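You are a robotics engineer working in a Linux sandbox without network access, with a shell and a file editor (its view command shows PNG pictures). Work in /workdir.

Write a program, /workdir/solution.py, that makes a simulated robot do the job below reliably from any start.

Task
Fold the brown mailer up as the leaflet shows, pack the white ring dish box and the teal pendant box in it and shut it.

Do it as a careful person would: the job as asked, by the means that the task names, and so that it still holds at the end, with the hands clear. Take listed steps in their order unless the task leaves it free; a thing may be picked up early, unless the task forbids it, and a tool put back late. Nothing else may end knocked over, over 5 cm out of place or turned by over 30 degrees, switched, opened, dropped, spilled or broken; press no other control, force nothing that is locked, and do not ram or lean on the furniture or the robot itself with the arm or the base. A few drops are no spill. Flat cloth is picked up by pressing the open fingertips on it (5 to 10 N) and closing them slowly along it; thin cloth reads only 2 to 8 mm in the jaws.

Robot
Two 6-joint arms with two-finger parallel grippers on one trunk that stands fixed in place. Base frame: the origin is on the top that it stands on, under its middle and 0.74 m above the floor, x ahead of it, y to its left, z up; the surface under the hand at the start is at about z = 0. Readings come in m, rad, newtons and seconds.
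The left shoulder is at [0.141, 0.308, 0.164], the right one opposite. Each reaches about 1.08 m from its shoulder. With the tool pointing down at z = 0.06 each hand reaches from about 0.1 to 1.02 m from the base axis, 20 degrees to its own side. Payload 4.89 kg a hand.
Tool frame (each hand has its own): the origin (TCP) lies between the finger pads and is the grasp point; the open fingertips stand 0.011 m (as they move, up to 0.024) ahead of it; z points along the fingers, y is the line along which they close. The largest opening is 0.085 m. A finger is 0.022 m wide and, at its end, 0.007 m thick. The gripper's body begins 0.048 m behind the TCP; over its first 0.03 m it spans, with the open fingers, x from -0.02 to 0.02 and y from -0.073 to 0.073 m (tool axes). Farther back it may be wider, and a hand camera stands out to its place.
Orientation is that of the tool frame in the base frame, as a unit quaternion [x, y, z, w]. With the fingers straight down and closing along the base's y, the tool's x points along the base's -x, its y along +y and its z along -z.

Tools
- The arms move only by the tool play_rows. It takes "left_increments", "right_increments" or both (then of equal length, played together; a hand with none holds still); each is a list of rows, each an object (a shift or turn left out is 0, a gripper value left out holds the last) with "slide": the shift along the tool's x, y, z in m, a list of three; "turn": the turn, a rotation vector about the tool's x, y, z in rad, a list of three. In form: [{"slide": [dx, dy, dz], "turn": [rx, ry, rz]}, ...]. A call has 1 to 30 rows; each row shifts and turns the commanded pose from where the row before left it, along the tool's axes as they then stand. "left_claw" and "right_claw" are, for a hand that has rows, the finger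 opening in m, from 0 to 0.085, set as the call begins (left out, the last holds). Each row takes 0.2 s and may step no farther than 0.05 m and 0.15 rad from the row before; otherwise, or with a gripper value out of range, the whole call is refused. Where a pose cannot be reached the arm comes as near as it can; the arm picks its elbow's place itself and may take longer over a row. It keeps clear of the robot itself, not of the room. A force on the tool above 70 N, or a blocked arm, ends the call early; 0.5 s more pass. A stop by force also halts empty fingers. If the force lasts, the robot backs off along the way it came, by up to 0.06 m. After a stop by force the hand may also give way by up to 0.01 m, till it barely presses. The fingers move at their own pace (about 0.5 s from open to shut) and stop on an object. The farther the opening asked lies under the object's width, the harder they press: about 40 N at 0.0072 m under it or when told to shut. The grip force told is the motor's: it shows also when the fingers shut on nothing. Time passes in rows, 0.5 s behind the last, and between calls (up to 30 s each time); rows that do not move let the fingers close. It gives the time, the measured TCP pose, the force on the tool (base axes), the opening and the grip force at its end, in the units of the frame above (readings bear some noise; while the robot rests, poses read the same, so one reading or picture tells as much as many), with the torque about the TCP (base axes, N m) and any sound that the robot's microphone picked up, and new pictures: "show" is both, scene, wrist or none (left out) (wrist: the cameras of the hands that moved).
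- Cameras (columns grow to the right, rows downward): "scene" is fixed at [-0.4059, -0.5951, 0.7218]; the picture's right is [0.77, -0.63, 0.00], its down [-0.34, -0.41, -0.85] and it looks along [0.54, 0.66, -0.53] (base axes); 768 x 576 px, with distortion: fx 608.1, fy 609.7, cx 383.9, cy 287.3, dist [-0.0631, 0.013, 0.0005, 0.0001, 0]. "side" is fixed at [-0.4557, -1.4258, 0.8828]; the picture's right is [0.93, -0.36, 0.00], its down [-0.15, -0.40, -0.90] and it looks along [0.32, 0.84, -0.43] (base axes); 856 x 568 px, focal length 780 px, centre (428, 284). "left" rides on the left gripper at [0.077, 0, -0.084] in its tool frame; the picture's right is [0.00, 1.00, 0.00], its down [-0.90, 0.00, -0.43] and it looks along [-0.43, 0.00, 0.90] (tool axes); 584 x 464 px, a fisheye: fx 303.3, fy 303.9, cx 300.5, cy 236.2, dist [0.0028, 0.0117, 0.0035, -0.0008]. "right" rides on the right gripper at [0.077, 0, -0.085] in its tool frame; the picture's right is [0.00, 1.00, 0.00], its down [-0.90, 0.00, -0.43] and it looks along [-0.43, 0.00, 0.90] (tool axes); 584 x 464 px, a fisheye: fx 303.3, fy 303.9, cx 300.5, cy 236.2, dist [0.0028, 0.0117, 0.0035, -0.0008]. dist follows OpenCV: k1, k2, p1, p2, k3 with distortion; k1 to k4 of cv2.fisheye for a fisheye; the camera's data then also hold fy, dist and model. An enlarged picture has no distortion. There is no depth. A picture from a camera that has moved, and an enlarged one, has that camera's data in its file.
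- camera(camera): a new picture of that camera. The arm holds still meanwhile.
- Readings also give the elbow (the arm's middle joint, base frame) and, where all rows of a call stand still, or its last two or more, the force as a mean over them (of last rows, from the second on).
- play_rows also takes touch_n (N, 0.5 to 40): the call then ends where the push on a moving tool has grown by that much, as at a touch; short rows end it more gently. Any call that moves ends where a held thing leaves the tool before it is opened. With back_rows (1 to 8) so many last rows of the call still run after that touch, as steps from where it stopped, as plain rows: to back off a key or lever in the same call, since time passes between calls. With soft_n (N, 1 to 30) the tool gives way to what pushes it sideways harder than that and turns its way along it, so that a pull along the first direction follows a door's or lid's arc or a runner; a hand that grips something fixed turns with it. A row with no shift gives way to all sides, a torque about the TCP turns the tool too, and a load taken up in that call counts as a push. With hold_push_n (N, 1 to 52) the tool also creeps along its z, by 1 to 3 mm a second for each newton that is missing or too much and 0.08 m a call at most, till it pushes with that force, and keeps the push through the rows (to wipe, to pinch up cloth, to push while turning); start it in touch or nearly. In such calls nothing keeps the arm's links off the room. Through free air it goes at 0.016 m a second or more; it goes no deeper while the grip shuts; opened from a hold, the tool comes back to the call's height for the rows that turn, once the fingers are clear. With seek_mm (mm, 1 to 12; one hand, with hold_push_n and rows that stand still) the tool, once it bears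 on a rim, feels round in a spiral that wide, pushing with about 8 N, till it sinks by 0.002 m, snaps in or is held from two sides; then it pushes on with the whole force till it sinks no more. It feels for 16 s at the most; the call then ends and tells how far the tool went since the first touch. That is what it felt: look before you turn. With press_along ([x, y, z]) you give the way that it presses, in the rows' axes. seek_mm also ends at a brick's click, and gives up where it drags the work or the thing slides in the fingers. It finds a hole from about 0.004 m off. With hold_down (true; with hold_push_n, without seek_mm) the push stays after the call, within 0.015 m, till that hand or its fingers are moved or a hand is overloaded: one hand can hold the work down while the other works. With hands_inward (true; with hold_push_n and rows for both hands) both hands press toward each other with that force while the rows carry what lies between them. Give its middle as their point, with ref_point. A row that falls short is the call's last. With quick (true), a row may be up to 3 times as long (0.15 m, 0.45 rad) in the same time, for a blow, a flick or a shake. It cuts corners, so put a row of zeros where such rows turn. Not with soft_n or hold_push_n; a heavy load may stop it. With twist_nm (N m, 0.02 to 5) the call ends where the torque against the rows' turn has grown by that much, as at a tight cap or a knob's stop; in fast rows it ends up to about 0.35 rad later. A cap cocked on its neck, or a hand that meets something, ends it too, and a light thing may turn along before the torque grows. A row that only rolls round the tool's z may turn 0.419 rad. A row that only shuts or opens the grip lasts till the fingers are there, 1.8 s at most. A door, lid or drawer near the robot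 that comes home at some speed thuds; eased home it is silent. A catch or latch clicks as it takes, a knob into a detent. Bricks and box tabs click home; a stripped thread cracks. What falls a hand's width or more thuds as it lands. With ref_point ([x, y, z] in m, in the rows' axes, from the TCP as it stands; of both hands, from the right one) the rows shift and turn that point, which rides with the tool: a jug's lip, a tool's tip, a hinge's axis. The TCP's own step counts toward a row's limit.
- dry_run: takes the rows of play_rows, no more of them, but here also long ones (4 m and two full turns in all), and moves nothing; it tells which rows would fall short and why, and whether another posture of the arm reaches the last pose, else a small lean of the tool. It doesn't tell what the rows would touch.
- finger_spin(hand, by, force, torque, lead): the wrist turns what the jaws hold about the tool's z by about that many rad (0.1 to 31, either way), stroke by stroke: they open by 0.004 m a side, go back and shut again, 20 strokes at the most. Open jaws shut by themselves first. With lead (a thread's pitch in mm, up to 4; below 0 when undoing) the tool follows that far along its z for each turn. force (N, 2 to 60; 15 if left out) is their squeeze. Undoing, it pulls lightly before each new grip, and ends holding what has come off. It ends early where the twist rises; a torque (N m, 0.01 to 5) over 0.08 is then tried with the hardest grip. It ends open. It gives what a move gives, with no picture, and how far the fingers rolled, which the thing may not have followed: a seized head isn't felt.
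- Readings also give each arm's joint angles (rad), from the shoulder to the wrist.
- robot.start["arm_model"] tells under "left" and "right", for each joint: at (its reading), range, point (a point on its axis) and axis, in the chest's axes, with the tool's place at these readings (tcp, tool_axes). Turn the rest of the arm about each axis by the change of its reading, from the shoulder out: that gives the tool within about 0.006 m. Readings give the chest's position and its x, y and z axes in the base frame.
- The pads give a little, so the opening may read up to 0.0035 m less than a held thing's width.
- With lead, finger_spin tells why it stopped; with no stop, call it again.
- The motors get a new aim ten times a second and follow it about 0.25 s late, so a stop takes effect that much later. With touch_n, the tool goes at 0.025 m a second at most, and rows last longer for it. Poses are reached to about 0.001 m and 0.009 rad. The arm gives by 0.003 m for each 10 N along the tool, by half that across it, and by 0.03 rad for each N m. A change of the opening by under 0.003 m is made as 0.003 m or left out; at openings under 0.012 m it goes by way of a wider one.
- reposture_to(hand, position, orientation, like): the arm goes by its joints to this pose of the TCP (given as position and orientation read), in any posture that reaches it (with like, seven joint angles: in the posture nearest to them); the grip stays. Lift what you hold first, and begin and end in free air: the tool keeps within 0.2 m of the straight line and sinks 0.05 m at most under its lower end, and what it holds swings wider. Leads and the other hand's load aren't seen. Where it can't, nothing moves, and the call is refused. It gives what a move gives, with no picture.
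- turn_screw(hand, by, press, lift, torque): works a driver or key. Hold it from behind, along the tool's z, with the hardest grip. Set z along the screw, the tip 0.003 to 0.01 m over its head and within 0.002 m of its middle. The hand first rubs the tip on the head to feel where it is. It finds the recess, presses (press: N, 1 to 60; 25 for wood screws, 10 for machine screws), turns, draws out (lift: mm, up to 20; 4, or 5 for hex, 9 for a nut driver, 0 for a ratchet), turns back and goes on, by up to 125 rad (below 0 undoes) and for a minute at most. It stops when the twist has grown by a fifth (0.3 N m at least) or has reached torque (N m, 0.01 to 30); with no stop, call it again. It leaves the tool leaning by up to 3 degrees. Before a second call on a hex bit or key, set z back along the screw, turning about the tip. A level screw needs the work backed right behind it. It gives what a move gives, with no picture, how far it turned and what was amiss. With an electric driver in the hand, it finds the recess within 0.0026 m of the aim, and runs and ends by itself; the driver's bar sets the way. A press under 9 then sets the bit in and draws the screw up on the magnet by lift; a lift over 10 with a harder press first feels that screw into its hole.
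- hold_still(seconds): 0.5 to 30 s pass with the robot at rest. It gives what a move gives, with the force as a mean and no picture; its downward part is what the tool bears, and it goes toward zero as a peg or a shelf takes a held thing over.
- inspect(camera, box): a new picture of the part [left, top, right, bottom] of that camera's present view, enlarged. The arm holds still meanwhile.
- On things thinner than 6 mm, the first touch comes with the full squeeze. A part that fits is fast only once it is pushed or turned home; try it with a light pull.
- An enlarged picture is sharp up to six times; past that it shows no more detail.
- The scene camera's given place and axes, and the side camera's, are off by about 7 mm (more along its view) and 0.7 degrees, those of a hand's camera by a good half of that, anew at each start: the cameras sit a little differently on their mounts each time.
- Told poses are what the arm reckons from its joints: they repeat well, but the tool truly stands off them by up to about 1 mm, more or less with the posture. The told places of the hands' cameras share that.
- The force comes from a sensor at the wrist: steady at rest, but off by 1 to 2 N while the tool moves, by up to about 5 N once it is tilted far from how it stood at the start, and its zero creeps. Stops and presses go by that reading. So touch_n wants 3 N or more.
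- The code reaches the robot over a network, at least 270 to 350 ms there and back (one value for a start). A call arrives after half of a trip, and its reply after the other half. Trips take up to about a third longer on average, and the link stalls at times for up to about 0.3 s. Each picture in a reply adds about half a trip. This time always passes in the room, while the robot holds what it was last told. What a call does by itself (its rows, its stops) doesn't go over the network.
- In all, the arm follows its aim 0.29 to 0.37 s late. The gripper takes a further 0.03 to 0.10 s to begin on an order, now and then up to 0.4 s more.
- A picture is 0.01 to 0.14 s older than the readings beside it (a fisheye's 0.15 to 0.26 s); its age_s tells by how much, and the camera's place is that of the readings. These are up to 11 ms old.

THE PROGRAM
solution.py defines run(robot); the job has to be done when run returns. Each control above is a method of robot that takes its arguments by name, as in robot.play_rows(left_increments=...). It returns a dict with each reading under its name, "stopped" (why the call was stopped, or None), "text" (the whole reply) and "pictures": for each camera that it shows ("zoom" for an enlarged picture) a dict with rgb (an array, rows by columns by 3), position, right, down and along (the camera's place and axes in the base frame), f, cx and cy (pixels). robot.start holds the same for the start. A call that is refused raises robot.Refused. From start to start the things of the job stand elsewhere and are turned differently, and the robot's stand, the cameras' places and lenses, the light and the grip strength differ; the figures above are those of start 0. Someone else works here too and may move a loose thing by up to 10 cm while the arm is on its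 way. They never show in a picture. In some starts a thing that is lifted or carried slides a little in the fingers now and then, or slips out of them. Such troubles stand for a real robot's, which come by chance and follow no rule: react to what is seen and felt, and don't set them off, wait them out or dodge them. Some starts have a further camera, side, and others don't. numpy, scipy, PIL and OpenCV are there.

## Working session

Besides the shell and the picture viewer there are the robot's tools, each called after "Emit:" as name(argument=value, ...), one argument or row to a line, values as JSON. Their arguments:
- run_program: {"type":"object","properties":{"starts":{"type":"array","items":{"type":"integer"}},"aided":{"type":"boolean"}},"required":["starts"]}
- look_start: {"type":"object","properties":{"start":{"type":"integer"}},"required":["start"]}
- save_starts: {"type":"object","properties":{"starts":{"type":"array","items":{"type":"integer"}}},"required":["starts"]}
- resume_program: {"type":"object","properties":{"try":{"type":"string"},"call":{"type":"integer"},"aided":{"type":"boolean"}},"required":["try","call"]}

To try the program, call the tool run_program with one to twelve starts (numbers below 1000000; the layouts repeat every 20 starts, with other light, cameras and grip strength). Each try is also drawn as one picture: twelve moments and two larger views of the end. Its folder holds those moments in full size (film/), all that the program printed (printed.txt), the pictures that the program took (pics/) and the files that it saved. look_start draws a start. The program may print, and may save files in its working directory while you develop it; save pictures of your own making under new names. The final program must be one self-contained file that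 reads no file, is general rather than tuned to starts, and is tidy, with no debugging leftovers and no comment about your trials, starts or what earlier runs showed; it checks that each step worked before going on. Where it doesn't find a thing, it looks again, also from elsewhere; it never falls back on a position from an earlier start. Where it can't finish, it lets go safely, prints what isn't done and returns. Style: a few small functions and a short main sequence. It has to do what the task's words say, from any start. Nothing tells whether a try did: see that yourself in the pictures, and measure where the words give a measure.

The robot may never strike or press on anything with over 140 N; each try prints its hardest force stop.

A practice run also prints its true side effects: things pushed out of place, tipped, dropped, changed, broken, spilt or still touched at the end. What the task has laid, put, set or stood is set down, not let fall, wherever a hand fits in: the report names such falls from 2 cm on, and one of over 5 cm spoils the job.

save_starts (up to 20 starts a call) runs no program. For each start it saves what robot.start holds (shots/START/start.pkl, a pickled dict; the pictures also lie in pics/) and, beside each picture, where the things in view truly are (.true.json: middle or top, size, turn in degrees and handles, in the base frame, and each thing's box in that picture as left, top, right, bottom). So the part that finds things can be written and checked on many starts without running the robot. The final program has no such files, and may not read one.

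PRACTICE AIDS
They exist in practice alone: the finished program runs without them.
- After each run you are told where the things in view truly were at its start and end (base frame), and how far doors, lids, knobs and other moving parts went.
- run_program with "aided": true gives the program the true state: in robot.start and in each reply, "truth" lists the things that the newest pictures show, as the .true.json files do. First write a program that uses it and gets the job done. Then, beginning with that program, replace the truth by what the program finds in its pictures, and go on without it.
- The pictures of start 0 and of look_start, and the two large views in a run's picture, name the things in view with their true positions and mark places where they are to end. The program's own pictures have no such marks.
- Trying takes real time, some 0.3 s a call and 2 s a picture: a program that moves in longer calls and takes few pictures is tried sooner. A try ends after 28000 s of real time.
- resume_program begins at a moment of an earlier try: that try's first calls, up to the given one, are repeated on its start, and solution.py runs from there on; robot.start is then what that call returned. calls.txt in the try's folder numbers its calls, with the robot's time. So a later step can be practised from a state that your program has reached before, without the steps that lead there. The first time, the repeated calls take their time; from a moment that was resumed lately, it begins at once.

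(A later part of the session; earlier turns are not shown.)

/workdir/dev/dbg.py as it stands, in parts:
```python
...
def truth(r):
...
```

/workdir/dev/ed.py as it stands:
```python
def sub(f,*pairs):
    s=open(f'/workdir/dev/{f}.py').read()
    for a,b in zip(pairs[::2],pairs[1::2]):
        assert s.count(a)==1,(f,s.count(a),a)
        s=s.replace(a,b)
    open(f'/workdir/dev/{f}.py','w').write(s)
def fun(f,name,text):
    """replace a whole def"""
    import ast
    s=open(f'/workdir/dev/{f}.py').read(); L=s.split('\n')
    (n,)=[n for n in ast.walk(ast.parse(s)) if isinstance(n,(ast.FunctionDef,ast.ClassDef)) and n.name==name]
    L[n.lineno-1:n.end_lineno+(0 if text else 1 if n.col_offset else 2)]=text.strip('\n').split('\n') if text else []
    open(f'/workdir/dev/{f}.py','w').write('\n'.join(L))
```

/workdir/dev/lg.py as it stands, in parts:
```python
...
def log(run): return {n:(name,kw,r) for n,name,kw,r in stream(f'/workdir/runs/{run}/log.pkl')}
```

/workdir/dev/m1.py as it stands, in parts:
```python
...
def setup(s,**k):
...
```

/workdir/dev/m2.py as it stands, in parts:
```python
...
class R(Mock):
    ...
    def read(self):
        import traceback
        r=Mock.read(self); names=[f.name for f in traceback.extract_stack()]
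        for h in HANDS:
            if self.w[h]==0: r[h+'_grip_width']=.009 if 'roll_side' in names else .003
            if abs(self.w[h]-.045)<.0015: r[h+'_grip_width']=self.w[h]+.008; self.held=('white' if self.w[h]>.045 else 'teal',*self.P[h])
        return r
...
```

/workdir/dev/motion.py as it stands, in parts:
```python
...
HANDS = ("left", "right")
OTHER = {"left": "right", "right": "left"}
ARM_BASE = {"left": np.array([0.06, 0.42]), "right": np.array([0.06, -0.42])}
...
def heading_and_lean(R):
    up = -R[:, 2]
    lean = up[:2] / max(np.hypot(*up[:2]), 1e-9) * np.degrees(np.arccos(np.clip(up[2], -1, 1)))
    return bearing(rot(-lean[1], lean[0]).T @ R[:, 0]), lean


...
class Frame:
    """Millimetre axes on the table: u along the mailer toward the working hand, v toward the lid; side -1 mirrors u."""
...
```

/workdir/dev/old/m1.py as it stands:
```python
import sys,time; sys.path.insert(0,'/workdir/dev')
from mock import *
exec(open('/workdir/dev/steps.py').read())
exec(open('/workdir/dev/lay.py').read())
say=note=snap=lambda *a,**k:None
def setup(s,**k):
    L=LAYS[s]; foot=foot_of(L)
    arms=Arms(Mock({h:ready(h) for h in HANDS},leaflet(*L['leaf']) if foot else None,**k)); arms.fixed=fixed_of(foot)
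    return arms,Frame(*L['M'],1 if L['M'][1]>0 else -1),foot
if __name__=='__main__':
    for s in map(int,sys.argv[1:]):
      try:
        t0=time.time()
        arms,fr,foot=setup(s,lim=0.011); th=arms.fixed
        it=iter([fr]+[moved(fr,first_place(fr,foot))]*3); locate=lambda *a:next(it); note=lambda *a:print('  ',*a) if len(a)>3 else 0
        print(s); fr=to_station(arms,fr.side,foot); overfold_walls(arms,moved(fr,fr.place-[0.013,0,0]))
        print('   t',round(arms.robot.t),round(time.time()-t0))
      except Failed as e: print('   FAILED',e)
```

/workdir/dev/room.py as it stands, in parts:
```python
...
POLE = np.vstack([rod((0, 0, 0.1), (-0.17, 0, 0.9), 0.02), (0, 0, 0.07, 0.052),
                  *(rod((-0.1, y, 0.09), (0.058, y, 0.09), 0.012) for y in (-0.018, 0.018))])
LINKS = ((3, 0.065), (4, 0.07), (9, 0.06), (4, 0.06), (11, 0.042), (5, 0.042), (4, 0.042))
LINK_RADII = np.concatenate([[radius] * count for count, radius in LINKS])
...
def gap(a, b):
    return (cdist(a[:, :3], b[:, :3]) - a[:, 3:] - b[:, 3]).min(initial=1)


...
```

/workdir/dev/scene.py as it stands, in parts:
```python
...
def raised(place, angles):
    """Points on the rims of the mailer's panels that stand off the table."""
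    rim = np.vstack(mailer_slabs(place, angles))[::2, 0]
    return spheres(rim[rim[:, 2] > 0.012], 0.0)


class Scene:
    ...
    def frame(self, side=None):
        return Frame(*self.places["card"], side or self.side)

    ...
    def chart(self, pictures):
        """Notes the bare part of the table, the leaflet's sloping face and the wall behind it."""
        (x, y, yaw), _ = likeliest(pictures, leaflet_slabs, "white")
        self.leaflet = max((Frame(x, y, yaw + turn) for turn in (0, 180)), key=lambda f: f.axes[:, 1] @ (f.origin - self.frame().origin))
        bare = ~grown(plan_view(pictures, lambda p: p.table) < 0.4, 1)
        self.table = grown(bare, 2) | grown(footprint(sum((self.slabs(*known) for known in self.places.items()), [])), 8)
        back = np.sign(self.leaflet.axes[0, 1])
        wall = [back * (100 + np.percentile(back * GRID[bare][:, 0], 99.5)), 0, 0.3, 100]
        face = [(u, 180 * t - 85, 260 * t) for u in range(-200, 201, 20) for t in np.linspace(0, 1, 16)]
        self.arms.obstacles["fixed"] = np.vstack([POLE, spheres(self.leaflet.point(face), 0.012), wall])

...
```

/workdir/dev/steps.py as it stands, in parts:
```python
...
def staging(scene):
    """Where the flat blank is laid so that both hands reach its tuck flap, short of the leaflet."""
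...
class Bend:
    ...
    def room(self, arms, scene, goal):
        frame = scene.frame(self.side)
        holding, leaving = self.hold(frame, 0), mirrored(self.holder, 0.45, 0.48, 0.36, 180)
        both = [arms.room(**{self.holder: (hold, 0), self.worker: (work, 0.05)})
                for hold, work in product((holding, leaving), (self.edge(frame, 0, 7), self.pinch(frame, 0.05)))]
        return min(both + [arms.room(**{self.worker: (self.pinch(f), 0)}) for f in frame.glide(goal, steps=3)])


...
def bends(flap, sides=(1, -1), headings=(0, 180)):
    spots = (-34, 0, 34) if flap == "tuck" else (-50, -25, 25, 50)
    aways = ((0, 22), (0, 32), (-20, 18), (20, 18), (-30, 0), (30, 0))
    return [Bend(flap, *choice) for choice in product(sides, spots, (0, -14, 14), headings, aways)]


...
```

```bash
cd /workdir && cat dev/mock.py && cat dev/old/lay.py | head -40 && ls runs | tail -20
```

```text
"""Offline clearance model."""
import numpy as np, cv2, pickle
from scipy.spatial import cKDTree
from scipy.spatial.distance import cdist
from PIL import Image
exec(open('/workdir/dev/motion.py').read())
exec(open('/workdir/dev/card.py').read())
exec(open('/workdir/dev/room.py').read())
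np.set_printoptions(precision=3, suppress=True, linewidth=200)
Z=np.array([0,0,1.])
def arm_points(hand,p,R):
    s=1 if hand=='right' else -1
    b=np.r_[ARM_BASE[hand],0.164]
    W=p-0.242*R[:,2]; d=(W-b)[:2]; r=np.hypot(*d)
    az=bearing(d)-s*np.degrees(np.arcsin(min(1,0.134/r)))
    f=np.array([cos(az),sin(az),0]); n=s*np.array([-sin(az),cos(az),0])
    a=-s*np.cross(n,R[:,2]); a/=np.linalg.norm(a)
    V=W-0.1*a; U=V-0.127*n
    x,z=(U-b)@f,(U-b)[2]; D=np.hypot(x,z)
    e=np.arctan2(z,x)+np.arccos(np.clip((0.425**2+D*D-0.392**2)/(2*0.425*D),-1,1))
    E=b+0.425*(np.cos(e)*f+np.sin(e)*Z)
    q4=np.pi-np.arccos(np.clip((0.425**2+0.392**2-D*D)/(2*.425*.392),-1,1))
    q7=np.degrees(np.arctan2(R[:,1]@a,-R[:,0]@a))
    return dict(b=b,f=f,n=n,a=a,W=W,V=V,U=U,E=E,r=r,q7=q7,q4=q4,az=az,z=R[:,2])
def caps(hand,p,R):
    k=arm_points(hand,p,R); b,n,E,U,V,W,z,a=[k[x] for x in 'b n E U V W z a'.split()]
    return k,[('base',b-0.1*Z,b+0.02*Z,0.062),('shoulder',b+0.04*n,b+0.158*n,0.06),('upper',b+0.138*n,E+0.138*n,0.05),('elbow',E+0.027*n,E+0.147*n,0.058),
      ('fore',E+0.007*n,U,0.04),('w1',U-0.02*n,U+0.12*n,0.04),('w2',V-0.02*a,W,0.04),('w3',W-0.02*z,W+0.1*z,0.04)]
def spheres(cs):
    P=[];r=[];nm=[]
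    for name,a,b,rad in cs:
        n=max(2,int(np.linalg.norm(np.array(a)-b)/0.015)); P.append(np.linspace(a,b,n)); r+=[rad]*n; nm+=[name]*n
    return np.vstack(P),np.array(r),nm
def hull_pts(a,b,step=0.004):
    """lofted box between two rectangles (x0,x1,y0,y1,z)"""
    a,b=np.array(a,float)/1000,np.array(b,float)/1000; out=[]
    n=max(2,int(np.abs(a-b).max()/step)+1)
    for i,t in enumerate(np.linspace(0,1,n)):
        x0,x1,y0,y1,z=a+(b-a)*t
        xs=np.linspace(x0,x1,max(2,int(abs(x1-x0)/step)+1)); ys=np.linspace(y0,y1,max(2,int(abs(y1-y0)/step)+1))
        X,Y=np.meshgrid(xs,ys); m=np.ones(X.shape,bool)
        if 0<i<n-1: m[1:-1,1:-1]=False
        out.append(np.c_[X[m],Y[m],np.full(m.sum(),z)])
    return np.vstack(out)
_g={}
def gripper(w):
    w=round(w,3)
    if w in _g: return _g[w]
    t=tip_ahead(w)*1000; h=w*500
    th=np.arcsin(0.037/0.0575)-np.arcsin((w/2-0.0057)/0.0575)
    dy=30.6+31.5*np.cos(th)+3.75*np.sin(th); dz=54.9+31.5*np.sin(th)-3.75*np.cos(th)-138.6
    parts=[]
    for s in (1,-1):
        parts+=[('pad',hull_pts((-11,11,s*h,s*(h+7.5),t),(-11,11,s*h,s*(h+7.5),t-37.5),0.003)),
          ('follower',hull_pts((-7.5,7.5,s*(h+6),s*(h+12.5),t-6),(-13.5,13.5,s*(h+3),s*(h+31),t-50),0.003)),
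          ('coupler',hull_pts((-13.5,13.5,s*(h+20),s*(h+31),t-50),(-13.5,13.5,s*(dy-6),s*(dy+6.5),dz))),
          ('link',hull_pts((-19.5,19.5,s*(h+2),s*(h+13),t-55),(-19.5,19.5,s*7,s*19,-78))),
          ('driver',hull_pts((-13,13,s*(dy-6),s*(dy+6),dz),(-13,13,s*25,s*37,-90)))]
    parts+=[('body',hull_pts((-30,30,-37,37,-65),(-37.5,37.5,-37.5,37.5,-101),0.006)),
       ('cyl',np.array([[0.04*cos(a),0.04*sin(a),z] for a in range(0,360,10) for z in np.arange(-0.1,-0.3,-0.007)])),
       ('camera',hull_pts((65,98,-14,14,-84),(65,98,-14,14,-118),0.005)),('strut',hull_pts((70,80,-5,5,-105),(30,40,-5,5,-130),0.005)),
       ('back',hull_pts((-55,-30,-20,20,-84),(-55,-30,-20,20,-124),0.005))]
    _g[w]=np.vstack([p for _,p in parts]),np.array(sum([[n]*len(p) for n,p in parts],[]))
    return _g[w]
MPOLE=spheres([('pole',(0,0,0.1),(-0.17,0,0.9),0.02),('foot',(0,0,0.069),(0,0,0.07),0.052),('plate',(-0.1,0.02,0.09),(0.062,0.022,0.09),0.012),('plate',(-0.1,-0.02,0.09),(0.062,-0.022,0.09),0.012)])
def clear(poses,widths,leaf=None):
    out={};S={};G={}
    for h,(p,R) in poses.items():
        k,cs=caps(h,p,R); S[h]=spheres(cs); g,nm=gripper(widths[h]); G[h]=(p+g@R.T,np.zeros(len(g)),nm)
        out[h[0]+' reach']=(k['r']-0.19,''); out[h[0]+' q7']=((175-abs(k['q7']))/1000,''); out[h[0]+' elbow']=((2.785-k['q4'])*0.4,'')
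        d=dist(cat(G[h],spheres(cs[6:])),spheres(cs[:3])); out[h[0]+' self']=(d[0]-0.02,d[1])
        d=dist(cat(G[h],S[h]),MPOLE); out[h[0]+' pole']=(d[0]+0.005,d[1])
        if leaf is not None:
            P,r,nm=cat(G[h],S[h]); d=leaf.query(P,distance_upper_bound=0.1)[0]-r; i=d.argmin(); out[h[0]+' leaf']=(d[i],nm[i])
    if len(poses)==2:
        d,i=cKDTree(G['left'][0]).query(G['right'][0][::2],distance_upper_bound=0.04); j=d.argmin()
        out['arms']=min(dist(cat(G['left'],S['left']),S['right']),dist(S['left'],G['right']),(d[j],G['left'][2][min(i[j],len(G['left'][2])-1)]+'/'+G['right'][2][2*j]))
    return out
def cat(a,b): return np.vstack([a[0],b[0]]),np.r_[a[1],b[1]],list(a[2])+list(b[2])
def dist(a,b):
    D=cdist(a[0],b[0])-a[1][:,None]-b[1]; i,j=np.unravel_index(D.argmin(),D.shape); return D[i,j],a[2][i]+'/'+b[2][j]
def leaflet(cx,cy,yaw):
    a,t=np.meshgrid(np.linspace(-.21,.21,60),np.linspace(0,1,50))
    P=np.c_[a.ravel(),-0.0965+0.185*t.ravel(),0.265*t.ravel()]
    return cKDTree(P@rot(z=yaw).T+[cx,cy,0])
def show(c,lim=0.04): return "  ".join(f"{k} {v[0]*1000:.0f} {v[1]}" for k,v in sorted(c.items(),key=lambda kv:kv[1][0]) if v[0]<lim)

class Mock:
    """Plays rows without physics and prints the tightest clearances of each call."""
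    class Refused(Exception): pass
    def __init__(self,poses,leaf=None,lim=0.02,verbose=True):
        self.P=dict(poses); self.w={h:OPEN for h in HANDS}; self.leaf=leaf; self.t=0; self.n=0; self.lim=lim; self.verbose=verbose; self.worst={}
        self.start=self.newest=self.read()
    def read(self):
        r=dict(stopped=None,t=round(self.t,1),text='',pictures={})
        for h,(p,R) in self.P.items():
            r.update({h+'_position':p,h+'_orientation':Rot.from_matrix(R).as_quat(),h+'_contact_force':[0,0,0],h+'_grip_width':self.w[h]})
        return r
    def hold_still(self,seconds): self.t+=seconds+.4; return self.read()
    def camera(self,camera): return self.read()
    def play_rows(self,**k):
        import traceback
        rows={h:k[h+'_increments'] for h in HANDS if h+'_increments' in k}; worst={}
        for h in rows: self.w[h]=k.get(h+'_claw',self.w[h])
        n=len(next(iter(rows.values()))); self.t+=0.2*n+0.95; self.n+=1
        for i in range(n):
            for h in rows:
                p,R=self.P[h]; r=rows[h][i]; self.P[h]=(p+R@r['slide'],R@Rot.from_rotvec(r['turn']).as_matrix())
            for key,v in clear(self.P,self.w,self.leaf).items():
                if key not in worst or v[0]<worst[key][0]: worst[key]=(v[0],f"{v[1]}@{i+1}/{n}")
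        where=[f"{f.name}:{f.lineno}" for f in traceback.extract_stack() if f.name not in('<module>','go','move','play_rows','pr')]
        for key,v in worst.items():
            if key not in self.worst or v[0]<self.worst[key][0]: self.worst[key]=(v[0],v[1]+' '+where[-1])
        if self.verbose and show(worst,self.lim): print(f"  t={self.t:.0f}",'>'.join(where[-2:]),'|',show(worst,self.lim))
        return self.read()

_pp={}
for n,(par,out,cr,ol) in PANELS.items():
    ol=np.array(ol,'f'); g=np.array([(u,v) for u in np.arange(ol[:,0].min(),ol[:,0].max(),3.) for v in np.arange(ol[:,1].min(),ol[:,1].max(),3.) if cv2.pointPolygonTest(ol,(float(u),float(v)),False)>0])
    e=np.vstack([np.linspace(a,b,max(2,int(np.linalg.norm(a-b)/2))) for a,b in zip(ol,np.roll(ol,1,0))])
    g=np.vstack([g,e]); _pp[n]=np.c_[g,np.full(len(g),1.5)]
def card_pts(fr,ang):
    return {n:fr.point(_pp[n]@R.T+t) for n,(R,t) in fold(ang).items() if n in _pp}
def card_clear(fr,ang,hand,pose,w,lim=8,skip=()):
    g,nm=gripper(w); P=pose[0]+g@pose[1].T; T=cKDTree(P); S=spheres(caps(hand,*pose)[1]); out={}
    for n,Q in card_pts(fr,ang).items():
        if n in skip: continue
        d,i=T.query(Q,distance_upper_bound=0.04); j=d.argmin(); best=(d[j]*1000-1.5,nm[min(i[j],len(nm)-1)],Q[j])
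        D=cdist(Q[::7],S[0])-S[1]; a,b=np.unravel_index(D.argmin(),D.shape)
        if D[a,b]*1000-1.5<best[0] and Q[7*a][2]>0.004: best=(D[a,b]*1000-1.5,S[2][b],Q[7*a])
        if best[0]<lim: out[n]=(round(best[0],1),str(best[1]),np.round((best[2]-fr.origin)@fr.axes*1000).astype(int).tolist())
    return out
def draw(fr,ang,hands,f='/workdir/tmp/a.png',views=((0,0),(90,0),(0,90),(35,30)),sc=1.1,size=(620,520),ret=False):
    ims=[]
    P=[];C=[]
    for k,(n,Q) in enumerate(card_pts(fr,ang).items()): P.append(Q); C.append(np.tile([170+40*(k%3),130+25*(k%4),70+30*(k%2)],(len(Q),1)))
    for h,(pose,w) in hands.items():
        g=pose[0]+gripper(w)[0]@pose[1].T; P.append(g); C.append(np.tile([90,160,255] if h=='left' else [90,255,120],(len(g),1)))
    P=(np.vstack(P)-fr.origin)@fr.axes*1000; C=np.vstack(C)
    for az,el in views:
        r=np.array([cos(az),sin(az),0]); fw=np.array([-sin(az)*cos(el),cos(az)*cos(el),-sin(el)]); up=np.cross(r,fw)
        d=P@fw; o=np.argsort(-d); im=np.zeros((size[1],size[0],3),'uint8')
        x=(size[0]/2+sc*P@r).astype(int); y=(size[1]*(0.92-0.42*sin(el))-sc*P@up).astype(int); sh=np.clip(0.8-d/500,0.35,1.1)
        for i in o: cv2.circle(im,(int(x[i]),int(y[i])),2,np.clip(C[i]*sh[i],0,255).tolist(),-1)
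        ims.append(im)
    if ret: return ims
    Image.fromarray(np.vstack([np.hstack(ims[i:i+2]) for i in range(0,len(ims),2)])).save(f)

LAYS = {0: {'white': (0.228, -0.122, 6.0), 'teal': (0.301, -0.309, -127.0), 'leaf': (0.381, 0.18, -90.0), 'M': (0.001, 0.211, -82.0)}, 1: {'white': (0.221, -0.137, -73.0), 'teal': (0.042, -0.185, 106.0), 'leaf': (0.462, 0.022, -95.0), 'M': (0.107, 0.17, -126.0)}, 2: {'white': (0.385, -0.321, 115.0), 'teal': (0.137, -0.196, 88.0), 'leaf': (0.499, 0.065, -82.0), 'M': (0.085, 0.219, -72.0)}, 3: {'white': (0.032, -0.194, 59.0), 'teal': (0.358, -0.012, -120.0), 'leaf': (0.495, 0.316, -93.0), 'M': (0.115, 0.229, -62.0)}, 4: {'white': (0.184, -0.086, -138.0), 'teal': (0.152, -0.259, 124.0), 'leaf': (0.467, 0.12, -79.0), 'M': (0.044, 0.194, -98.0)}, 5: {'white': (0.218, -0.168, -153.0), 'teal': (0.179, -0.281, -60.0), 'leaf': (0.508, 0.22, -99.0), 'M': (0.113, 0.191, -111.0)}, 6: {'white': (0.327, -0.124, 128.0), 'teal': (0.064, -0.136, 58.0), 'leaf': (0.484, 0.227, -96.0), 'M': (0.042, 0.173, -101.0)}, 7: {'white': (0.065, 0.104, -21.0), 'teal': (0.217, 0.274, 43.0), 'M': (0.147, -0.157, 90.0)}, 8: {'white': (0.1, 0.116, 164.0), 'teal': (0.237, 0.143, -63.0), 'M': (0.242, -0.167, 91.0)}, 9: {'white': (0.44, -0.16, 83.0), 'teal': (0.201, -0.141, -114.0), 'leaf': (0.53, 0.244, -82.0), 'M': (0.072, 0.168, -104.0)}, 10: {'white': (0.219, 0.303, -162.0), 'teal': (0.053, 0.253, -48.0), 'M': (0.255, -0.167, 125.0)}, 11: {'white': (0.254, -0.11, -175.0), 'teal': (0.198, -0.328, 79.0), 'leaf': (0.496, 0.142, -75.0), 'M': (0.062, 0.203, -81.0)}, 12: {'white': (0.253, -0.147, 117.0), 'teal': (0.017, -0.192, -16.0), 'leaf': (0.441, 0.072, -86.0), 'M': (0.055, 0.204, -58.0)}, 13: {'white': (0.001, 0.235, -6.0), 'teal': (0.287, 0.221, 100.0), 'M': (0.174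, -0.248, 63.0)}, 14: {'white': (0.083, -0.263, -2.0), 'teal': (0.161, -0.094, -26.0), 'leaf': (0.416, 0.256, -75.0), 'M': (0.047, 0.175, -95.0)}, 15: {'white': (0.153, -0.697, -24.0), 'teal': (0.295, -0.612, -174.0), 'leaf': (0.454, -0.239, -86.0), 'M': (0.099, -0.203, -121.0)}, 16: {'white': (0.358, -0.023, 103.0), 'teal': (0.153, -0.145, -168.0), 'leaf': (0.507, 0.288, -86.0), 'M': (0.116, 0.208, -75.0)}, 17: {'white': (0.138, 0.108, -53.0), 'teal': (0.067, 0.216, 106.0), 'M': (0.243, -0.191, 87.0)}, 18: {'white': (0.287, -0.287, -153.0), 'teal': (0.277, -0.028, -46.0), 'leaf': (0.502, 0.249, -77.0), 'M': (0.039, 0.185, -73.0)}, 19: {'white': (0.34, -0.127, -95.0), 'teal': (0.284, -0.259, 1.0), 'leaf': (0.52, 0.223, -77.0), 'M': (0.109, 0.189, -107.0)}}

def layout(robot):
    M = truth(robot.start)["M"]
    return min(LAYS.values(), key=lambda d: np.hypot(d["M"][0] - M[0], d["M"][1] - M[1]) + abs(d["M"][2] - M[3]) / 300)

def foot_of(L):
    if "leaf" in L:
        x, y, yaw = L["leaf"]
        return (x + 0.0965 * sin(yaw), y - 0.0965 * cos(yaw), yaw)

def first_place(fr, foot):
    if foot is None: return np.array((0.24, -0.09, 0))
    y = 0.145 * fr.side
    x = min(foot[0] + (yy - foot[1]) / np.tan(np.radians(foot[2])) for yy in (y - 0.06, y + 0.06))
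    return np.array((min(x - 0.31, 0.1), y, -90))

def locate(arms, side):
    M = truth(arms.robot.newest).get("M") or truth(arms.robot.camera(camera="scene"))["M"]
    return Frame(M[0], M[1], M[3], side)

def run(robot):
    arms = begin(robot)
    try:
        main(arms, robot)
    except Failed as e:
        print("FAILED", e); say(arms, "failed")

def fixed_of(foot):
    return np.vstack([POLE, leaflet_shape(*foot), [100.58, 0, 0.3, 100]]) if foot else np.vstack([POLE, leaflet_shape(-0.06, -0.3, 90), [-100.36, 0, 0.3, 100]])

def to_station(arms, s, foot):
    fr = locate(arms, s)
    first = first_place(fr, foot)
    creased = set()
    while "front" not in creased:
        bend = max(bends("front") + ([] if creased else bends("tuck")), key=lambda b: b.margin(fr, first, arms.fixed) + 0.015 * (b.flap == "front"))
        note(bend.flap, bend.worker, bend.spot, bend.hand, round(1000 * bend.margin(fr, first, arms.fixed)))
        drag(arms, bend_up(arms, fr, bend, False), bend, first)
041_start10
041_start15
041_start19
041_start5
041_start7
042_start0
042_start10
042_start15
042_start19
042_start5
042_start7
043_start7
044_start20
044_start25
044_start27
044_start30
044_start34
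044_start35
044_start38
044_start39
```

View /workdir/start0/pics/000_scene.png

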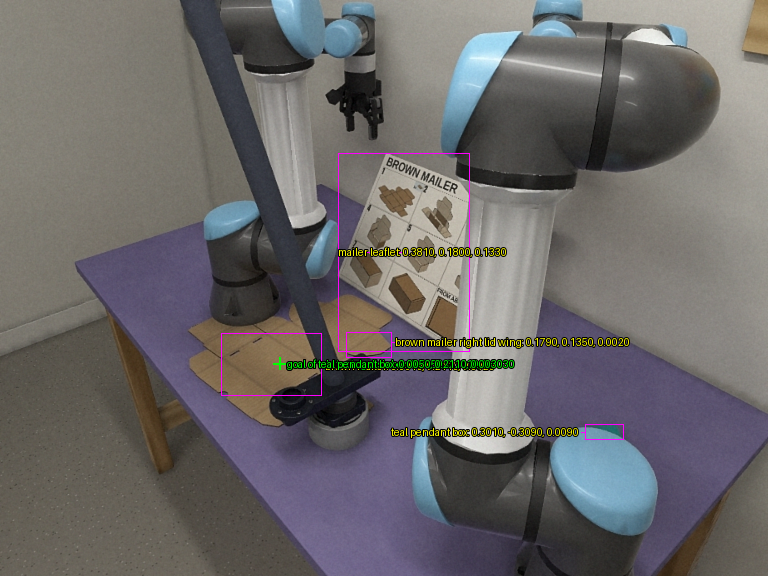

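```bash
cd /workdir && ls runs/044_start35 && grep -v "^#.* cam" runs/044_start35/notes.txt | cut -c1-170 | sed -n 1,110p
```

```text
calls.txt
film
film.png
log.pkl
looks.pkl
notes.txt
pics
printed.txt
solution.py
stage_bring_blank.pkl
stage_clear_boxes.pkl
stage_fold_sides.pkl
stage_fold_walls.pkl
stage_survey.pkl
== STAGE survey 0
#1 survey:685 t=1.4 L[0,0,0]w85.3 R[0,0,0]w85.3 M=(0.099,-0.203,0.002,-121.0,0) teal=(0.295,-0.612,0.009,-174.0,0) white=(0.153,-0.697,0.01,-24.0,0)
#2 survey:686 t=5.8 L[0,0,0]w85.3 R[-1,0,0]w85.3 
#3 search:623 t=8.6 L[0,0,0]w85.3 r[0,0,0]w85.3 
#5 search:623 t=12.0 L[0,0,0]w85.3 r[0,0,0]w85.3 
#7 search:623 t=15.9 L[0,0,1]w85.3 r[0,0,0]w85.3 
#9 search:623 t=20.7 L[1,0,0]w85.3 r[0,0,1]w85.3 
#11 search:623 t=23.9 L[0,0,0]w85.3 r[0,0,0]w85.3 
#13 search:625 t=29.1 L[1,0,0]w85.3 r[-1,0,0]w85.3 
#14 search:623 t=32.0 l[1,0,0]w85.3 R[-1,-1,0]w85.3 
#16 search:623 t=35.4 l[1,0,1]w85.3 R[-1,0,1]w85.3 
#18 search:623 t=39.4 l[1,0,1]w85.3 R[0,0,0]w85.3 
#20 search:623 t=44.2 l[1,0,0]w85.3 R[0,0,0]w85.3 
#22 search:623 t=47.4 l[1,0,0]w85.3 R[0,0,0]w85.3 
#24 search:625 t=52.7 l[1,0,1]w85.3 R[0,0,0]w85.3 
   FIND search:626 card True [   0.099   -0.203 -120.634] (0.099, -0.203, 0.002, -121.0, 0)
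   FIND search:626 white True [  0.153  -0.696 156.088] (0.153, -0.697, 0.01, -24.0, 0)
   FIND search:626 teal True [ 0.295 -0.611  6.029] (0.295, -0.612, 0.009, -174.0, 0)
== STAGE clear_boxes 24
#25 clear_boxes:799 t=64.4 L[1,0,0]w85.3 r[0,0,0]w85.3 
#26 clear_boxes:799 t=65.6 l[1,-1,0]w85.3 R[0,1,0]w85.3 
== STAGE bring_blank 26
#27 pinch_flap:874 t=75.0 l[1,0,0]w85.3 R[-1,1,0]w49.9 
#28 pinch_flap:874 t=82.2 L[1,0,1]w0.0 r[-1,0,0]w49.9 
#29 pinch_flap:874 t=83.6 L[1,0,2]w0.0 r[-1,0,0]w49.9 
   LOOK pinch_flap:875 True [0.6 0.1 0.4]
#32 pinch_flap:878 t=86.0 L[0,-1,1]w0.0 R[-2,1,0]w49.9 
#33 pinch_flap:879 t=88.1 L[-5,9,32]w0.0 r[-1,1,0]w49.9 
#34 lift_edge:859 t=90.5 l[0,3,30]w0.0 R[-10,6,2]w52.5 M=(0.101,-0.205,0.002,-121.0,0)
#35 lift_edge:861 t=92.4 l[4,-1,27]w0.0 R[-13,8,0]w53.3 M=(0.103,-0.206,0.002,-121.0,0)
#36 lift_edge:864 t=96.0 l[4,-1,28]w0.0 R[-2,1,0]w49.9 F=6.0 M=(0.103,-0.207,0.002,-121.0,0)
#37 lift_edge:865 t=97.7 l[4,-2,28]w0.0 R[-1,0,0]w49.9 
#38 pinch_flap:883 t=99.1 l[4,-2,27]w0.0 R[-2,1,1]w50.4 
#39 pinch_flap:884 t=101.9 l[4,-1,27]w0.0 R[-1,1,0]w49.9 
#40 pinch_flap:885 t=103.6 l[4,-1,27]w0.0 R[-1,0,0]w0.0 
#41 let_go:1255 t=106.4 L[0,-1,1]w29.9 r[-1,0,0]w0.0 M=(0.105,-0.202,0.002,-122.0,0)
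#42 let_go:1255 t=108.2 l[0,-1,1]w29.9 R[-1,1,0]w29.9 
#43 start_over:892 t=115.3 L[0,-1,0]w29.9 r[-1,0,0]w29.9 
#44 start_over:892 t=117.6 L[0,0,0]w29.9 r[-1,1,0]w29.9 
#45 start_over:892 t=123.4 l[0,-1,0]w29.9 R[0,0,0]w29.9 
#46 search:623 t=126.4 L[0,0,0]w84.8 r[0,0,0]w29.9 
#48 search:623 t=129.7 L[-1,0,0]w84.8 r[0,0,0]w29.9 
#50 search:623 t=133.7 L[0,0,-1]w84.8 r[0,0,0]w29.9 
#52 search:623 t=138.5 L[0,0,0]w84.8 r[0,0,0]w29.9 
#54 search:623 t=141.7 L[0,0,0]w84.8 r[0,0,0]w29.9 
#56 search:625 t=146.9 L[0,-1,0]w84.8 r[0,0,0]w29.9 
#57 search:623 t=149.8 l[1,0,0]w84.8 R[0,0,1]w85.3 
#59 search:623 t=153.2 l[0,0,0]w84.8 R[0,0,0]w85.3 
#61 search:623 t=157.1 l[1,0,0]w84.8 R[0,0,0]w85.3 
#63 search:623 t=161.9 l[0,0,0]w84.8 R[0,0,0]w85.3 
#65 search:623 t=165.1 l[1,0,0]w84.8 R[0,0,0]w85.3 
#67 search:625 t=170.2 l[1,0,0]w84.8 R[0,0,0]w85.3 
   FIND search:626 card True [   0.105   -0.202 -121.697] (0.105, -0.202, 0.002, -122.0, 0)
   LOOK start_over:893 True [0.4 0.  0.3]
#68 pinch_flap:874 t=183.3 l[1,0,0]w84.8 R[-1,0,1]w50.4 
#69 pinch_flap:874 t=190.6 L[1,-1,1]w0.0 r[-1,0,1]w50.4 
#70 pinch_flap:874 t=192.6 L[0,-1,2]w0.0 r[-1,0,1]w50.4 
   LOOK pinch_flap:875 True [ 0.8 -0.4  0.3]
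#73 pinch_flap:878 t=195.0 L[0,0,2]w0.0 R[-1,1,0]w50.4 
#74 pinch_flap:879 t=197.1 L[-6,9,33]w0.0 r[-1,1,0]w50.4 M=(0.105,-0.203,0.002,-122.0,0)
#75 lift_edge:859 t=199.5 l[-1,3,31]w0.0 R[-11,6,2]w52.8 M=(0.107,-0.204,0.002,-122.0,0)
#76 lift_edge:861 t=201.4 l[2,0,29]w0.0 R[-13,8,2]w53.6 M=(0.108,-0.205,0.002,-122.0,0)
#77 lift_edge:864 t=204.6 l[3,0,29]w0.0 R[-1,1,0]w50.4 
#78 lift_edge:865 t=206.3 l[2,0,29]w0.0 R[-1,1,0]w50.4 
#79 pinch_flap:883 t=207.7 l[2,0,29]w0.0 R[-1,1,2]w50.4 
#80 pinch_flap:884 t=210.5 l[2,0,30]w0.0 R[-2,1,0]w50.4 
#81 pinch_flap:885 t=212.1 l[2,0,29]w0.0 R[-1,1,0]w0.0 
#82 let_go:1255 t=215.6 L[1,0,1]w29.9 r[-1,1,0]w0.0 M=(0.11,-0.201,0.002,-123.0,0)
#83 let_go:1255 t=217.4 l[0,0,1]w29.9 R[-2,1,0]w29.9 
#84 start_over:892 t=224.6 L[0,-1,0]w29.9 r[-2,1,0]w29.9 
#85 start_over:892 t=226.4 L[0,-1,0]w29.9 r[-2,1,0]w29.9 
#86 start_over:892 t=232.1 l[0,-1,0]w29.9 R[-1,0,0]w29.9 
#87 search:623 t=234.9 L[0,-1,0]w85.3 r[-1,0,0]w29.9 
#89 search:623 t=238.2 L[0,0,1]w85.3 r[-1,0,0]w29.9 
#91 search:623 t=242.2 L[0,0,0]w85.3 r[-1,0,0]w29.9 
#93 search:623 t=247.0 L[0,0,0]w85.3 r[0,0,0]w29.9 
#95 search:623 t=250.2 L[0,-1,0]w85.3 r[0,0,0]w29.9 
#97 search:625 t=255.4 L[0,-1,1]w85.3 r[0,0,0]w29.9 
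#98 search:623 t=258.2 l[0,-2,0]w85.3 R[0,0,0]w85.3 
#100 search:623 t=261.6 l[0,-1,0]w85.3 R[0,0,1]w85.3 
#102 search:623 t=265.6 l[0,-1,0]w85.3 R[0,0,0]w85.3 
#104 search:623 t=270.4 l[0,-1,0]w85.3 R[0,0,0]w85.3 
#106 search:623 t=273.6 l[0,-2,0]w85.3 R[-1,0,0]w85.3 
#108 search:625 t=278.8 l[0,-1,0]w85.3 R[0,0,0]w85.3 
   FIND search:626 card True [   0.111   -0.2   -123.179] (0.11, -0.201, 0.002, -123.0, 0)
   LOOK start_over:893 True [ 0.7  0.9 -0.2]
#109 pinch_flap:874 t=292.3 l[0,-1,0]w85.3 R[-1,1,0]w49.9 
#110 pinch_flap:874 t=299.6 L[1,0,1]w0.0 r[-1,1,0]w49.9 
#111 pinch_flap:874 t=301.4 L[0,-1,1]w0.0 r[-1,1,0]w49.9 
   LOOK pinch_flap:875 True [ 0.7 -0.  -0.1]
#114 pinch_flap:878 t=303.8 L[1,0,2]w0.0 R[-1,1,0]w49.9 
#115 pinch_flap:879 t=305.8 L[-3,6,30]w0.0 r[-1,1,0]w49.9 
#116 lift_edge:859 t=308.2 l[1,2,29]w0.0 R[-11,8,2]w52.8 M=(0.112,-0.202,0.002,-123.0,0)
#117 lift_edge:861 t=310.1 l[4,0,28]w0.0 R[-14,9,2]w53.6 M=(0.113,-0.203,0.002,-124.0,0)
#118 lift_edge:864 t=313.4 l[4,-1,28]w0.0 R[-1,1,0]w50.4 
#119 lift_edge:865 t=315.0 l[4,-1,28]w0.0 R[-1,0,1]w50.4 
#120 pinch_flap:883 t=316.4 l[4,-1,28]w0.0 R[0,1,1]w50.4 
#121 pinch_flap:884 t=319.3 l[4,-1,28]w0.0 R[-2,0,0]w50.4 
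#122 pinch_flap:885 t=320.9 l[4,-1,28]w0.0 R[-1,0,0]w0.0 
#123 let_go:1255 t=323.7 L[1,-1,0]w29.9 r[-1,0,0]w0.0 M=(0.116,-0.199,0.002,-124.0,0)
#124 let_go:1255 t=325.6 l[1,-1,0]w29.9 R[-1,0,0]w29.9 
#125 start_over:892 t=332.7 L[1,-1,0]w29.9 r[-1,0,0]w29.9 
#126 start_over:892 t=336.8 L[1,-1,0]w29.9 r[-1,0,0]w29.9 
#127 start_over:892 t=342.4 l[1,-1,0]w29.9 R[0,0,0]w29.9 
#128 search:623 t=345.3 L[0,0,0]w85.3 r[0,0,0]w29.9 
#130 search:623 t=348.6 L[0,0,0]w85.3 r[0,0,0]w29.9 
#132 search:623 t=352.6 L[0,0,0]w85.3 r[0,0,0]w29.9 
#134 search:623 t=357.4 L[1,0,0]w85.3 r[0,0,0]w29.9 
#136 search:623 t=360.6 L[0,-1,0]w85.3 r[0,0,0]w29.9 
#138 search:625 t=365.8 L[0,-1,0]w85.3 r[0,0,0]w29.9 
```

```bash
cd /workdir/dev && cat lg.py && cat > q2.py <<'E'
import sys,re,glob
from data import *
for run in sorted(os.path.basename(d) for pat in sys.argv[1:] for d in glob.glob(f'/workdir/runs/{pat}*')):
    try: lines=open(f'/workdir/runs/{run}/notes.txt').read().split('\n')
    except: continue
    L=log(run); ns=[int(l.split()[0][1:]) for l in lines if ' lift_edge' in l]
    T={}; TT={}
    for k in sorted(L): T.update(truth(L[k][2])); TT[k]=dict(T)
    for n in [n for n in ns if n-1 not in ns]:
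        if n+3 not in L: continue
        w=[h for h in HANDS if h+'_increments' in L[n][1]][0]; h=OTHER[w]
        M=TT[n-1]['M']; fr=Frame(M[0],M[1],M[3])
        loc=lambda k,hh: (np.array(L[k][2][hh+'_position'])-fr.origin)@fr.axes*1000
        F=lambda k,hh: np.round(np.array(L[k][2][hh+'_contact_force'])@fr.axes).astype(int)
        ln=lambda hh: np.round(heading_and_lean(fr.axes.T@Rot.from_quat(L[n][2][hh+'_orientation']).as_matrix())[1]).astype(int)
        key='T' if loc(n,w)[1]>0 else 'F'
        slide=np.hypot(*(np.array(TT[n+2]['M'][:2])-M[:2]))*1000
        print(run[2:].replace('_start',':'),n,key,np.round(M[:2],2),int(M[3]),'u',int(loc(n,w)[0]),'wl',ln(w),'hl',ln(h),'H',F(n+1,h),'W',F(n,w)[1],F(n+1,w),F(n+2,w),'sl%.0f'%slide,TT[n+2].get(key),TT[n+3].get(key))
E
OMP_NUM_THREADS=1 python3 q2.py 042 044 | sed 's/\[ */[/g; s/  */ /g'
```

```text
import pickle
def stream(f):
    with open(f,'rb') as fh:
        while True:
            try: yield pickle.load(fh)
            except EOFError: return
def log(run): return {n:(name,kw,r) for n,name,kw,r in stream(f'/workdir/runs/{run}/log.pkl')}
2:0 65 F [0. 0.21] -82 u 50 wl [0 -5] hl [0 32] H [7 1 41] W -13 [0 -18 2] [-2 -10 6] sl4 50.4 21.3
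2:0 87 T [-0.02 0.15] -88 u 34 wl [0 5] hl [0 -22] H [-8 -3 45] W 13 [1 20 0] [1 11 7] sl1 51.2 22.0
2:10 58 F [0.26 -0.17] 125 u 49 wl [0 -5] hl [21 18] H [-4 6 40] W -15 [2 -21 4] [3 -15 10] sl0 49.9 21.2
2:15 34 F [0.1 -0.2] -121 u -25 wl [0 -5] hl [-21 18] H [-1 3 26] W -10 [0 -15 2] [1 -9 6] sl6 49.7 20.9
2:19 57 T [0.11 0.19] -107 u 4 wl [-14 5] hl [20 -18] H [-2 -4 39] W 13 [0 21 1] [1 12 8] sl0 50.4 21.6
2:19 77 F [0.1 0.15] -91 u -29 wl [14 -5] hl [0 33] H [6 1 38] W -15 [0 -17 6] [0 0 1] sl4 6.4 6.4
2:5 57 T [0.11 0.19] -111 u 38 wl [-14 5] hl [0 -22] H [-4 -7 42] W 16 [2 20 0] [2 13 10] sl0 50.8 22.4
2:5 77 F [0.08 0.15] -92 u -29 wl [14 -5] hl [0 33] H [7 1 42] W -16 [-2 -19 4] [0 0 0] sl4 7.8 7.8
2:7 57 F [0.15 -0.16] 90 u 19 wl [14 -5] hl [0 33] H [-10 4 47] W -12 [0 -20 0] [2 -12 7] sl1 50.4 21.5
2:7 77 T [0.24 -0.09] 0 u 35 wl [0 5] hl [0 -33] H [-5 -6 38] W 16 [1 20 4] [-1 12 8] sl1 49.4 21.3
4:25 58 F [0.11 0.19] -111 u 45 wl [14 -5] hl [0 33] H [11 1 40] W -17 [-1 -17 7] [0 -16 3] sl3 44.8 30.6
4:25 77 T [0.09 0.17] -120 u 33 wl [0 5] hl [21 -18] H [-3 -7 38] W 12 [0 22 1] [2 13 10] sl0 50.7 21.7
4:27 66 F [0.15 -0.16] 90 u 19 wl [14 -5] hl [0 33] H [-10 1 50] W -15 [1 -19 0] [0 -11 7] sl1 50.4 21.3
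4:27 86 T [0.24 -0.09] 0 u 35 wl [0 5] hl [0 -33] H [-5 -3 38] W 16 [2 19 3] [-1 11 9] sl1 49.6 21.1
4:30 58 F [0.26 -0.17] 125 u 49 wl [0 -5] hl [21 18] H [-4 7 38] W -16 [0 -21 0] [2 -12 7] sl0 50.7 21.6
4:30 77 T [0.24 -0.09] 2 u 35 wl [0 5] hl [0 -33] H [-6 -3 41] W 17 [2 20 6] [-1 13 8] sl1 50.7 21.6
4:35 34 F [0.1 -0.2] -121 u -20 wl [-14 -6] hl [-21 17] H [-1 4 27] W -11 [0 -16 0] [0 -2 0] sl6 6.0 6.0
4:35 75 F [0.1 -0.2] -122 u -21 wl [-14 -6] hl [-20 18] H [-1 2 29] W -12 [0 -16 2] [0 -1 0] sl4 6.5 6.5
4:35 116 F [0.11 -0.2 ] -123 u 28 wl [-14 -5] hl [-21 18] H [-2 3 28] W -14 [0 -17 2] [0 -2 0] sl4 6.8 6.8
4:35 157 F [0.12 -0.2 ] -124 u 29 wl [-14 -5] hl [-20 18] H [0 5 27] W -13 [1 -17 2] [0 -9 5] sl4 51.3 22.6
4:35 176 T [0.05 -0.16] -59 u 2 wl [0 5] hl [-21 -18] H [3 -4 38] W 10 [1 21 2] [-2 14 11] sl1 50.4 21.5
4:38 58 T [0.04 0.18] -73 u 35 wl [0 5] hl [21 -18] H [5 -7 28] W 11 [-1 19 0] [-2 10 6] sl1 50.4 21.4
4:38 78 F [0.1 0.18] -121 u 46 wl [14 -4] hl [0 33] H [9 2 40] W -16 [1 -20 7] [1 0 0] sl3 14.6 14.6
4:38 120 F [0.12 0.18] -118 u 44 wl [14 -5] hl [0 33] H [9 2 41] W -15 [0 -20 5] [-2 -12 7] sl2 50.1 21.7
4:39 58 F [0.11 0.19] -107 u 44 wl [14 -5] hl [0 33] H [9 -1 42] W -18 [-1 -18 2] [0 0 -2] sl3 11.9 11.9
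4:39 77 T [0.1 0.17] -119 u 36 wl [-14 6] hl [21 -19] H [-4 -6 35] W 13 [0 19 1] [-1 11 8] sl1 50.1 21.3
```

```bash
cd /workdir/dev && cat > q1.py <<'E'
from ed import *
sub('scene','''        face = [(u, 180 * t - 85, 260 * t) for u in range(-200, 201, 20) for t in np.linspace(0, 1, 16)]''',
'''        face = [(u, v, 258 * t) for u in range(-200, 201, 20) for t in np.linspace(0, 1, 16) for v in (149 * t - 84, 85 - 20 * t)]''')
sub('mock','P=np.c_[a.ravel(),-0.0965+0.185*t.ravel(),0.265*t.ravel()]','P=np.vstack([np.c_[a.ravel(),-0.0955+0.149*t.ravel(),0.266*t.ravel()],np.c_[a.ravel(),0.096-0.02*t.ravel(),0.266*t.ravel()]])')
sub('room','LINKS = (','FEET = np.array([(*ARM_BASE[hand], 0.112, 0.115) for hand in HANDS])\nLINKS = (')
E
python3 q1.py; cat > q3.py <<'E'
from m1 import *
def er(f): return min(gap(raised(f.place, {"front": angle}), np.vstack([POLE,FEET])) for angle in (20,35, 55, 85))
for s in range(20):
    arms,sc=setup(s); fr=sc.frame()
    r={fl:max(b.room(arms,sc,fr.place) for b in bends(fl)) for fl in ('front','tuck')}
    print(s,fr.place,'ears %.0f'%(1000*er(fr)),{k:round(1000*v) for k,v in r.items()},'staging',staging(sc),'%.0f'%(1000*er(Frame(*staging(sc)))))
for yaw in (-75,-90,-105,-120,-135):
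    print(yaw)
    for x in (-.02,.02,.06,.1,.14): print('  ',x,[round(1000*er(Frame(x,y,yaw))) for y in np.arange(.11,.221,.01)])
E
OMP_NUM_THREADS=1 python3 q3.py
```

```text
0 [  0.001   0.211 -82.   ] ears 32 {'front': 34, 'tuck': -7} staging [  -0.011    0.18  -120.   ] 17
1 [   0.107    0.17  -126.   ] ears 18 {'front': 33, 'tuck': 30} staging [   0.075    0.18  -120.   ] 0
2 [  0.085   0.219 -72.   ] ears 21 {'front': 37, 'tuck': 9} staging [   0.1     0.18 -120.  ] 5
3 [  0.115   0.229 -62.   ] ears 20 {'front': 35, 'tuck': 7} staging [   0.091    0.18  -120.   ] 3
4 [  0.044   0.194 -98.   ] ears 9 {'front': 48, 'tuck': 31} staging [   0.082    0.18  -120.   ] 1
5 [   0.113    0.191 -111.   ] ears -4 {'front': 49, 'tuck': 7} staging [   0.093    0.18  -120.   ] 3
6 [   0.042    0.173 -101.   ] ears 19 {'front': 46, 'tuck': 33} staging [   0.076    0.18  -120.   ] 0
7 [ 0.147 -0.157 90.   ] ears 92 {'front': 31, 'tuck': -8} staging [ 0.24 -0.09  0.  ] 132
8 [ 0.242 -0.167 91.   ] ears 165 {'front': 40, 'tuck': 43} staging [ 0.24 -0.09  0.  ] 132
9 [   0.072    0.168 -104.   ] ears 9 {'front': 39, 'tuck': 40} staging [   0.1     0.18 -120.  ] 5
10 [  0.255  -0.167 125.   ] ears 162 {'front': 30, 'tuck': -48} staging [ 0.24 -0.09  0.  ] 132
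11 [  0.062   0.203 -81.   ] ears 16 {'front': 43, 'tuck': 14} staging [   0.1     0.18 -120.  ] 5
12 [  0.055   0.204 -58.   ] ears 22 {'front': 25, 'tuck': 3} staging [   0.049    0.18  -120.   ] 1
13 [ 0.174 -0.248 63.   ] ears 14 {'front': 24, 'tuck': 29} staging [ 0.24 -0.09  0.  ] 132
14 [  0.047   0.175 -95.   ] ears 6 {'front': 50, 'tuck': 13} staging [   0.069    0.18  -120.   ] -0
15 [   0.099   -0.203 -121.   ] ears 45 {'front': 31, 'tuck': 11} staging [  0.051  -0.18  -60.   ] -1
16 [  0.116   0.208 -75.   ] ears 11 {'front': 40, 'tuck': 13} staging [   0.1     0.18 -120.  ] 5
17 [ 0.243 -0.191 87.   ] ears 146 {'front': 40, 'tuck': 44} staging [ 0.24 -0.09  0.  ] 132
18 [  0.039   0.185 -73.   ] ears -4 {'front': 33, 'tuck': 28} staging [   0.1     0.18 -120.  ] 5
19 [   0.109    0.189 -107.   ] ears -3 {'front': 42, 'tuck': 40} staging [   0.1     0.18 -120.  ] 5
-75
   -0.02 [-1, -2, -4, -4, -3, -1, 3, 8, 15, 22, 30, 38]
   0.02 [-37, -36, -36, -32, -27, -22, -16, -8, 1, 10, 19, 28]
   0.06 [-31, -31, -29, -26, -21, -15, -9, -3, 4, 12, 20, 28]
   0.1 [-12, -9, -6, -4, 0, 5, 10, 16, 23, 22, 14, 7]
   0.14 [17, 19, 22, 26, 29, 33, 38, 31, 22, 14, 5, -3]
-90
   -0.02 [18, 18, 20, 23, 26, 31, 37, 41, 47, 54, 58, 53]
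   0.02 [-11, -10, -9, -6, -4, 1, 6, 13, 21, 29, 28, 22]
   0.06 [-39, -37, -32, -26, -22, -15, -7, 1, 10, 11, 4, -3]
   0.1 [-26, -23, -19, -14, -9, -4, 2, 9, 7, -2, -10, -17]
   0.14 [2, 4, 7, 10, 15, 20, 24, 16, 7, -1, -9, -16]
-105
   -0.02 [20, 23, 26, 32, 37, 42, 48, 42, 36, 31, 26, 21]
   0.02 [17, 20, 23, 27, 31, 35, 27, 20, 13, 6, 0, -6]
   0.06 [-19, -14, -10, -5, 1, 9, 15, 7, -1, -9, -17, -24]
   0.1 [-29, -25, -21, -14, -7, 2, 10, 5, -3, -10, -18, -25]
   0.14 [-10, -6, -3, 3, 9, 16, 18, 10, 3, -4, -11, -17]
-120
   -0.02 [37, 43, 49, 51, 43, 36, 28, 21, 14, 7, 1, -5]
   0.02 [29, 34, 40, 40, 32, 24, 15, 7, -1, -9, -17, -23]
   0.06 [12, 18, 24, 30, 25, 16, 8, 0, -7, -15, -21, -27]
   0.1 [-14, -7, 1, 9, 18, 20, 13, 5, -2, -10, -17, -24]
   0.14 [-10, -4, 3, 12, 20, 29, 25, 17, 10, 4, -3, -8]
-135
   -0.02 [64, 60, 52, 43, 35, 27, 19, 12, 5, -2, -9, -17]
   0.02 [49, 53, 45, 36, 28, 19, 11, 3, -5, -12, -19, -25]
   0.06 [43, 51, 46, 38, 30, 22, 14, 6, -2, -10, -18, -25]
   0.1 [19, 27, 36, 45, 37, 29, 21, 14, 7, 1, -5, -11]
   0.14 [10, 19, 29, 38, 48, 46, 39, 33, 26, 19, 12, 6]
```

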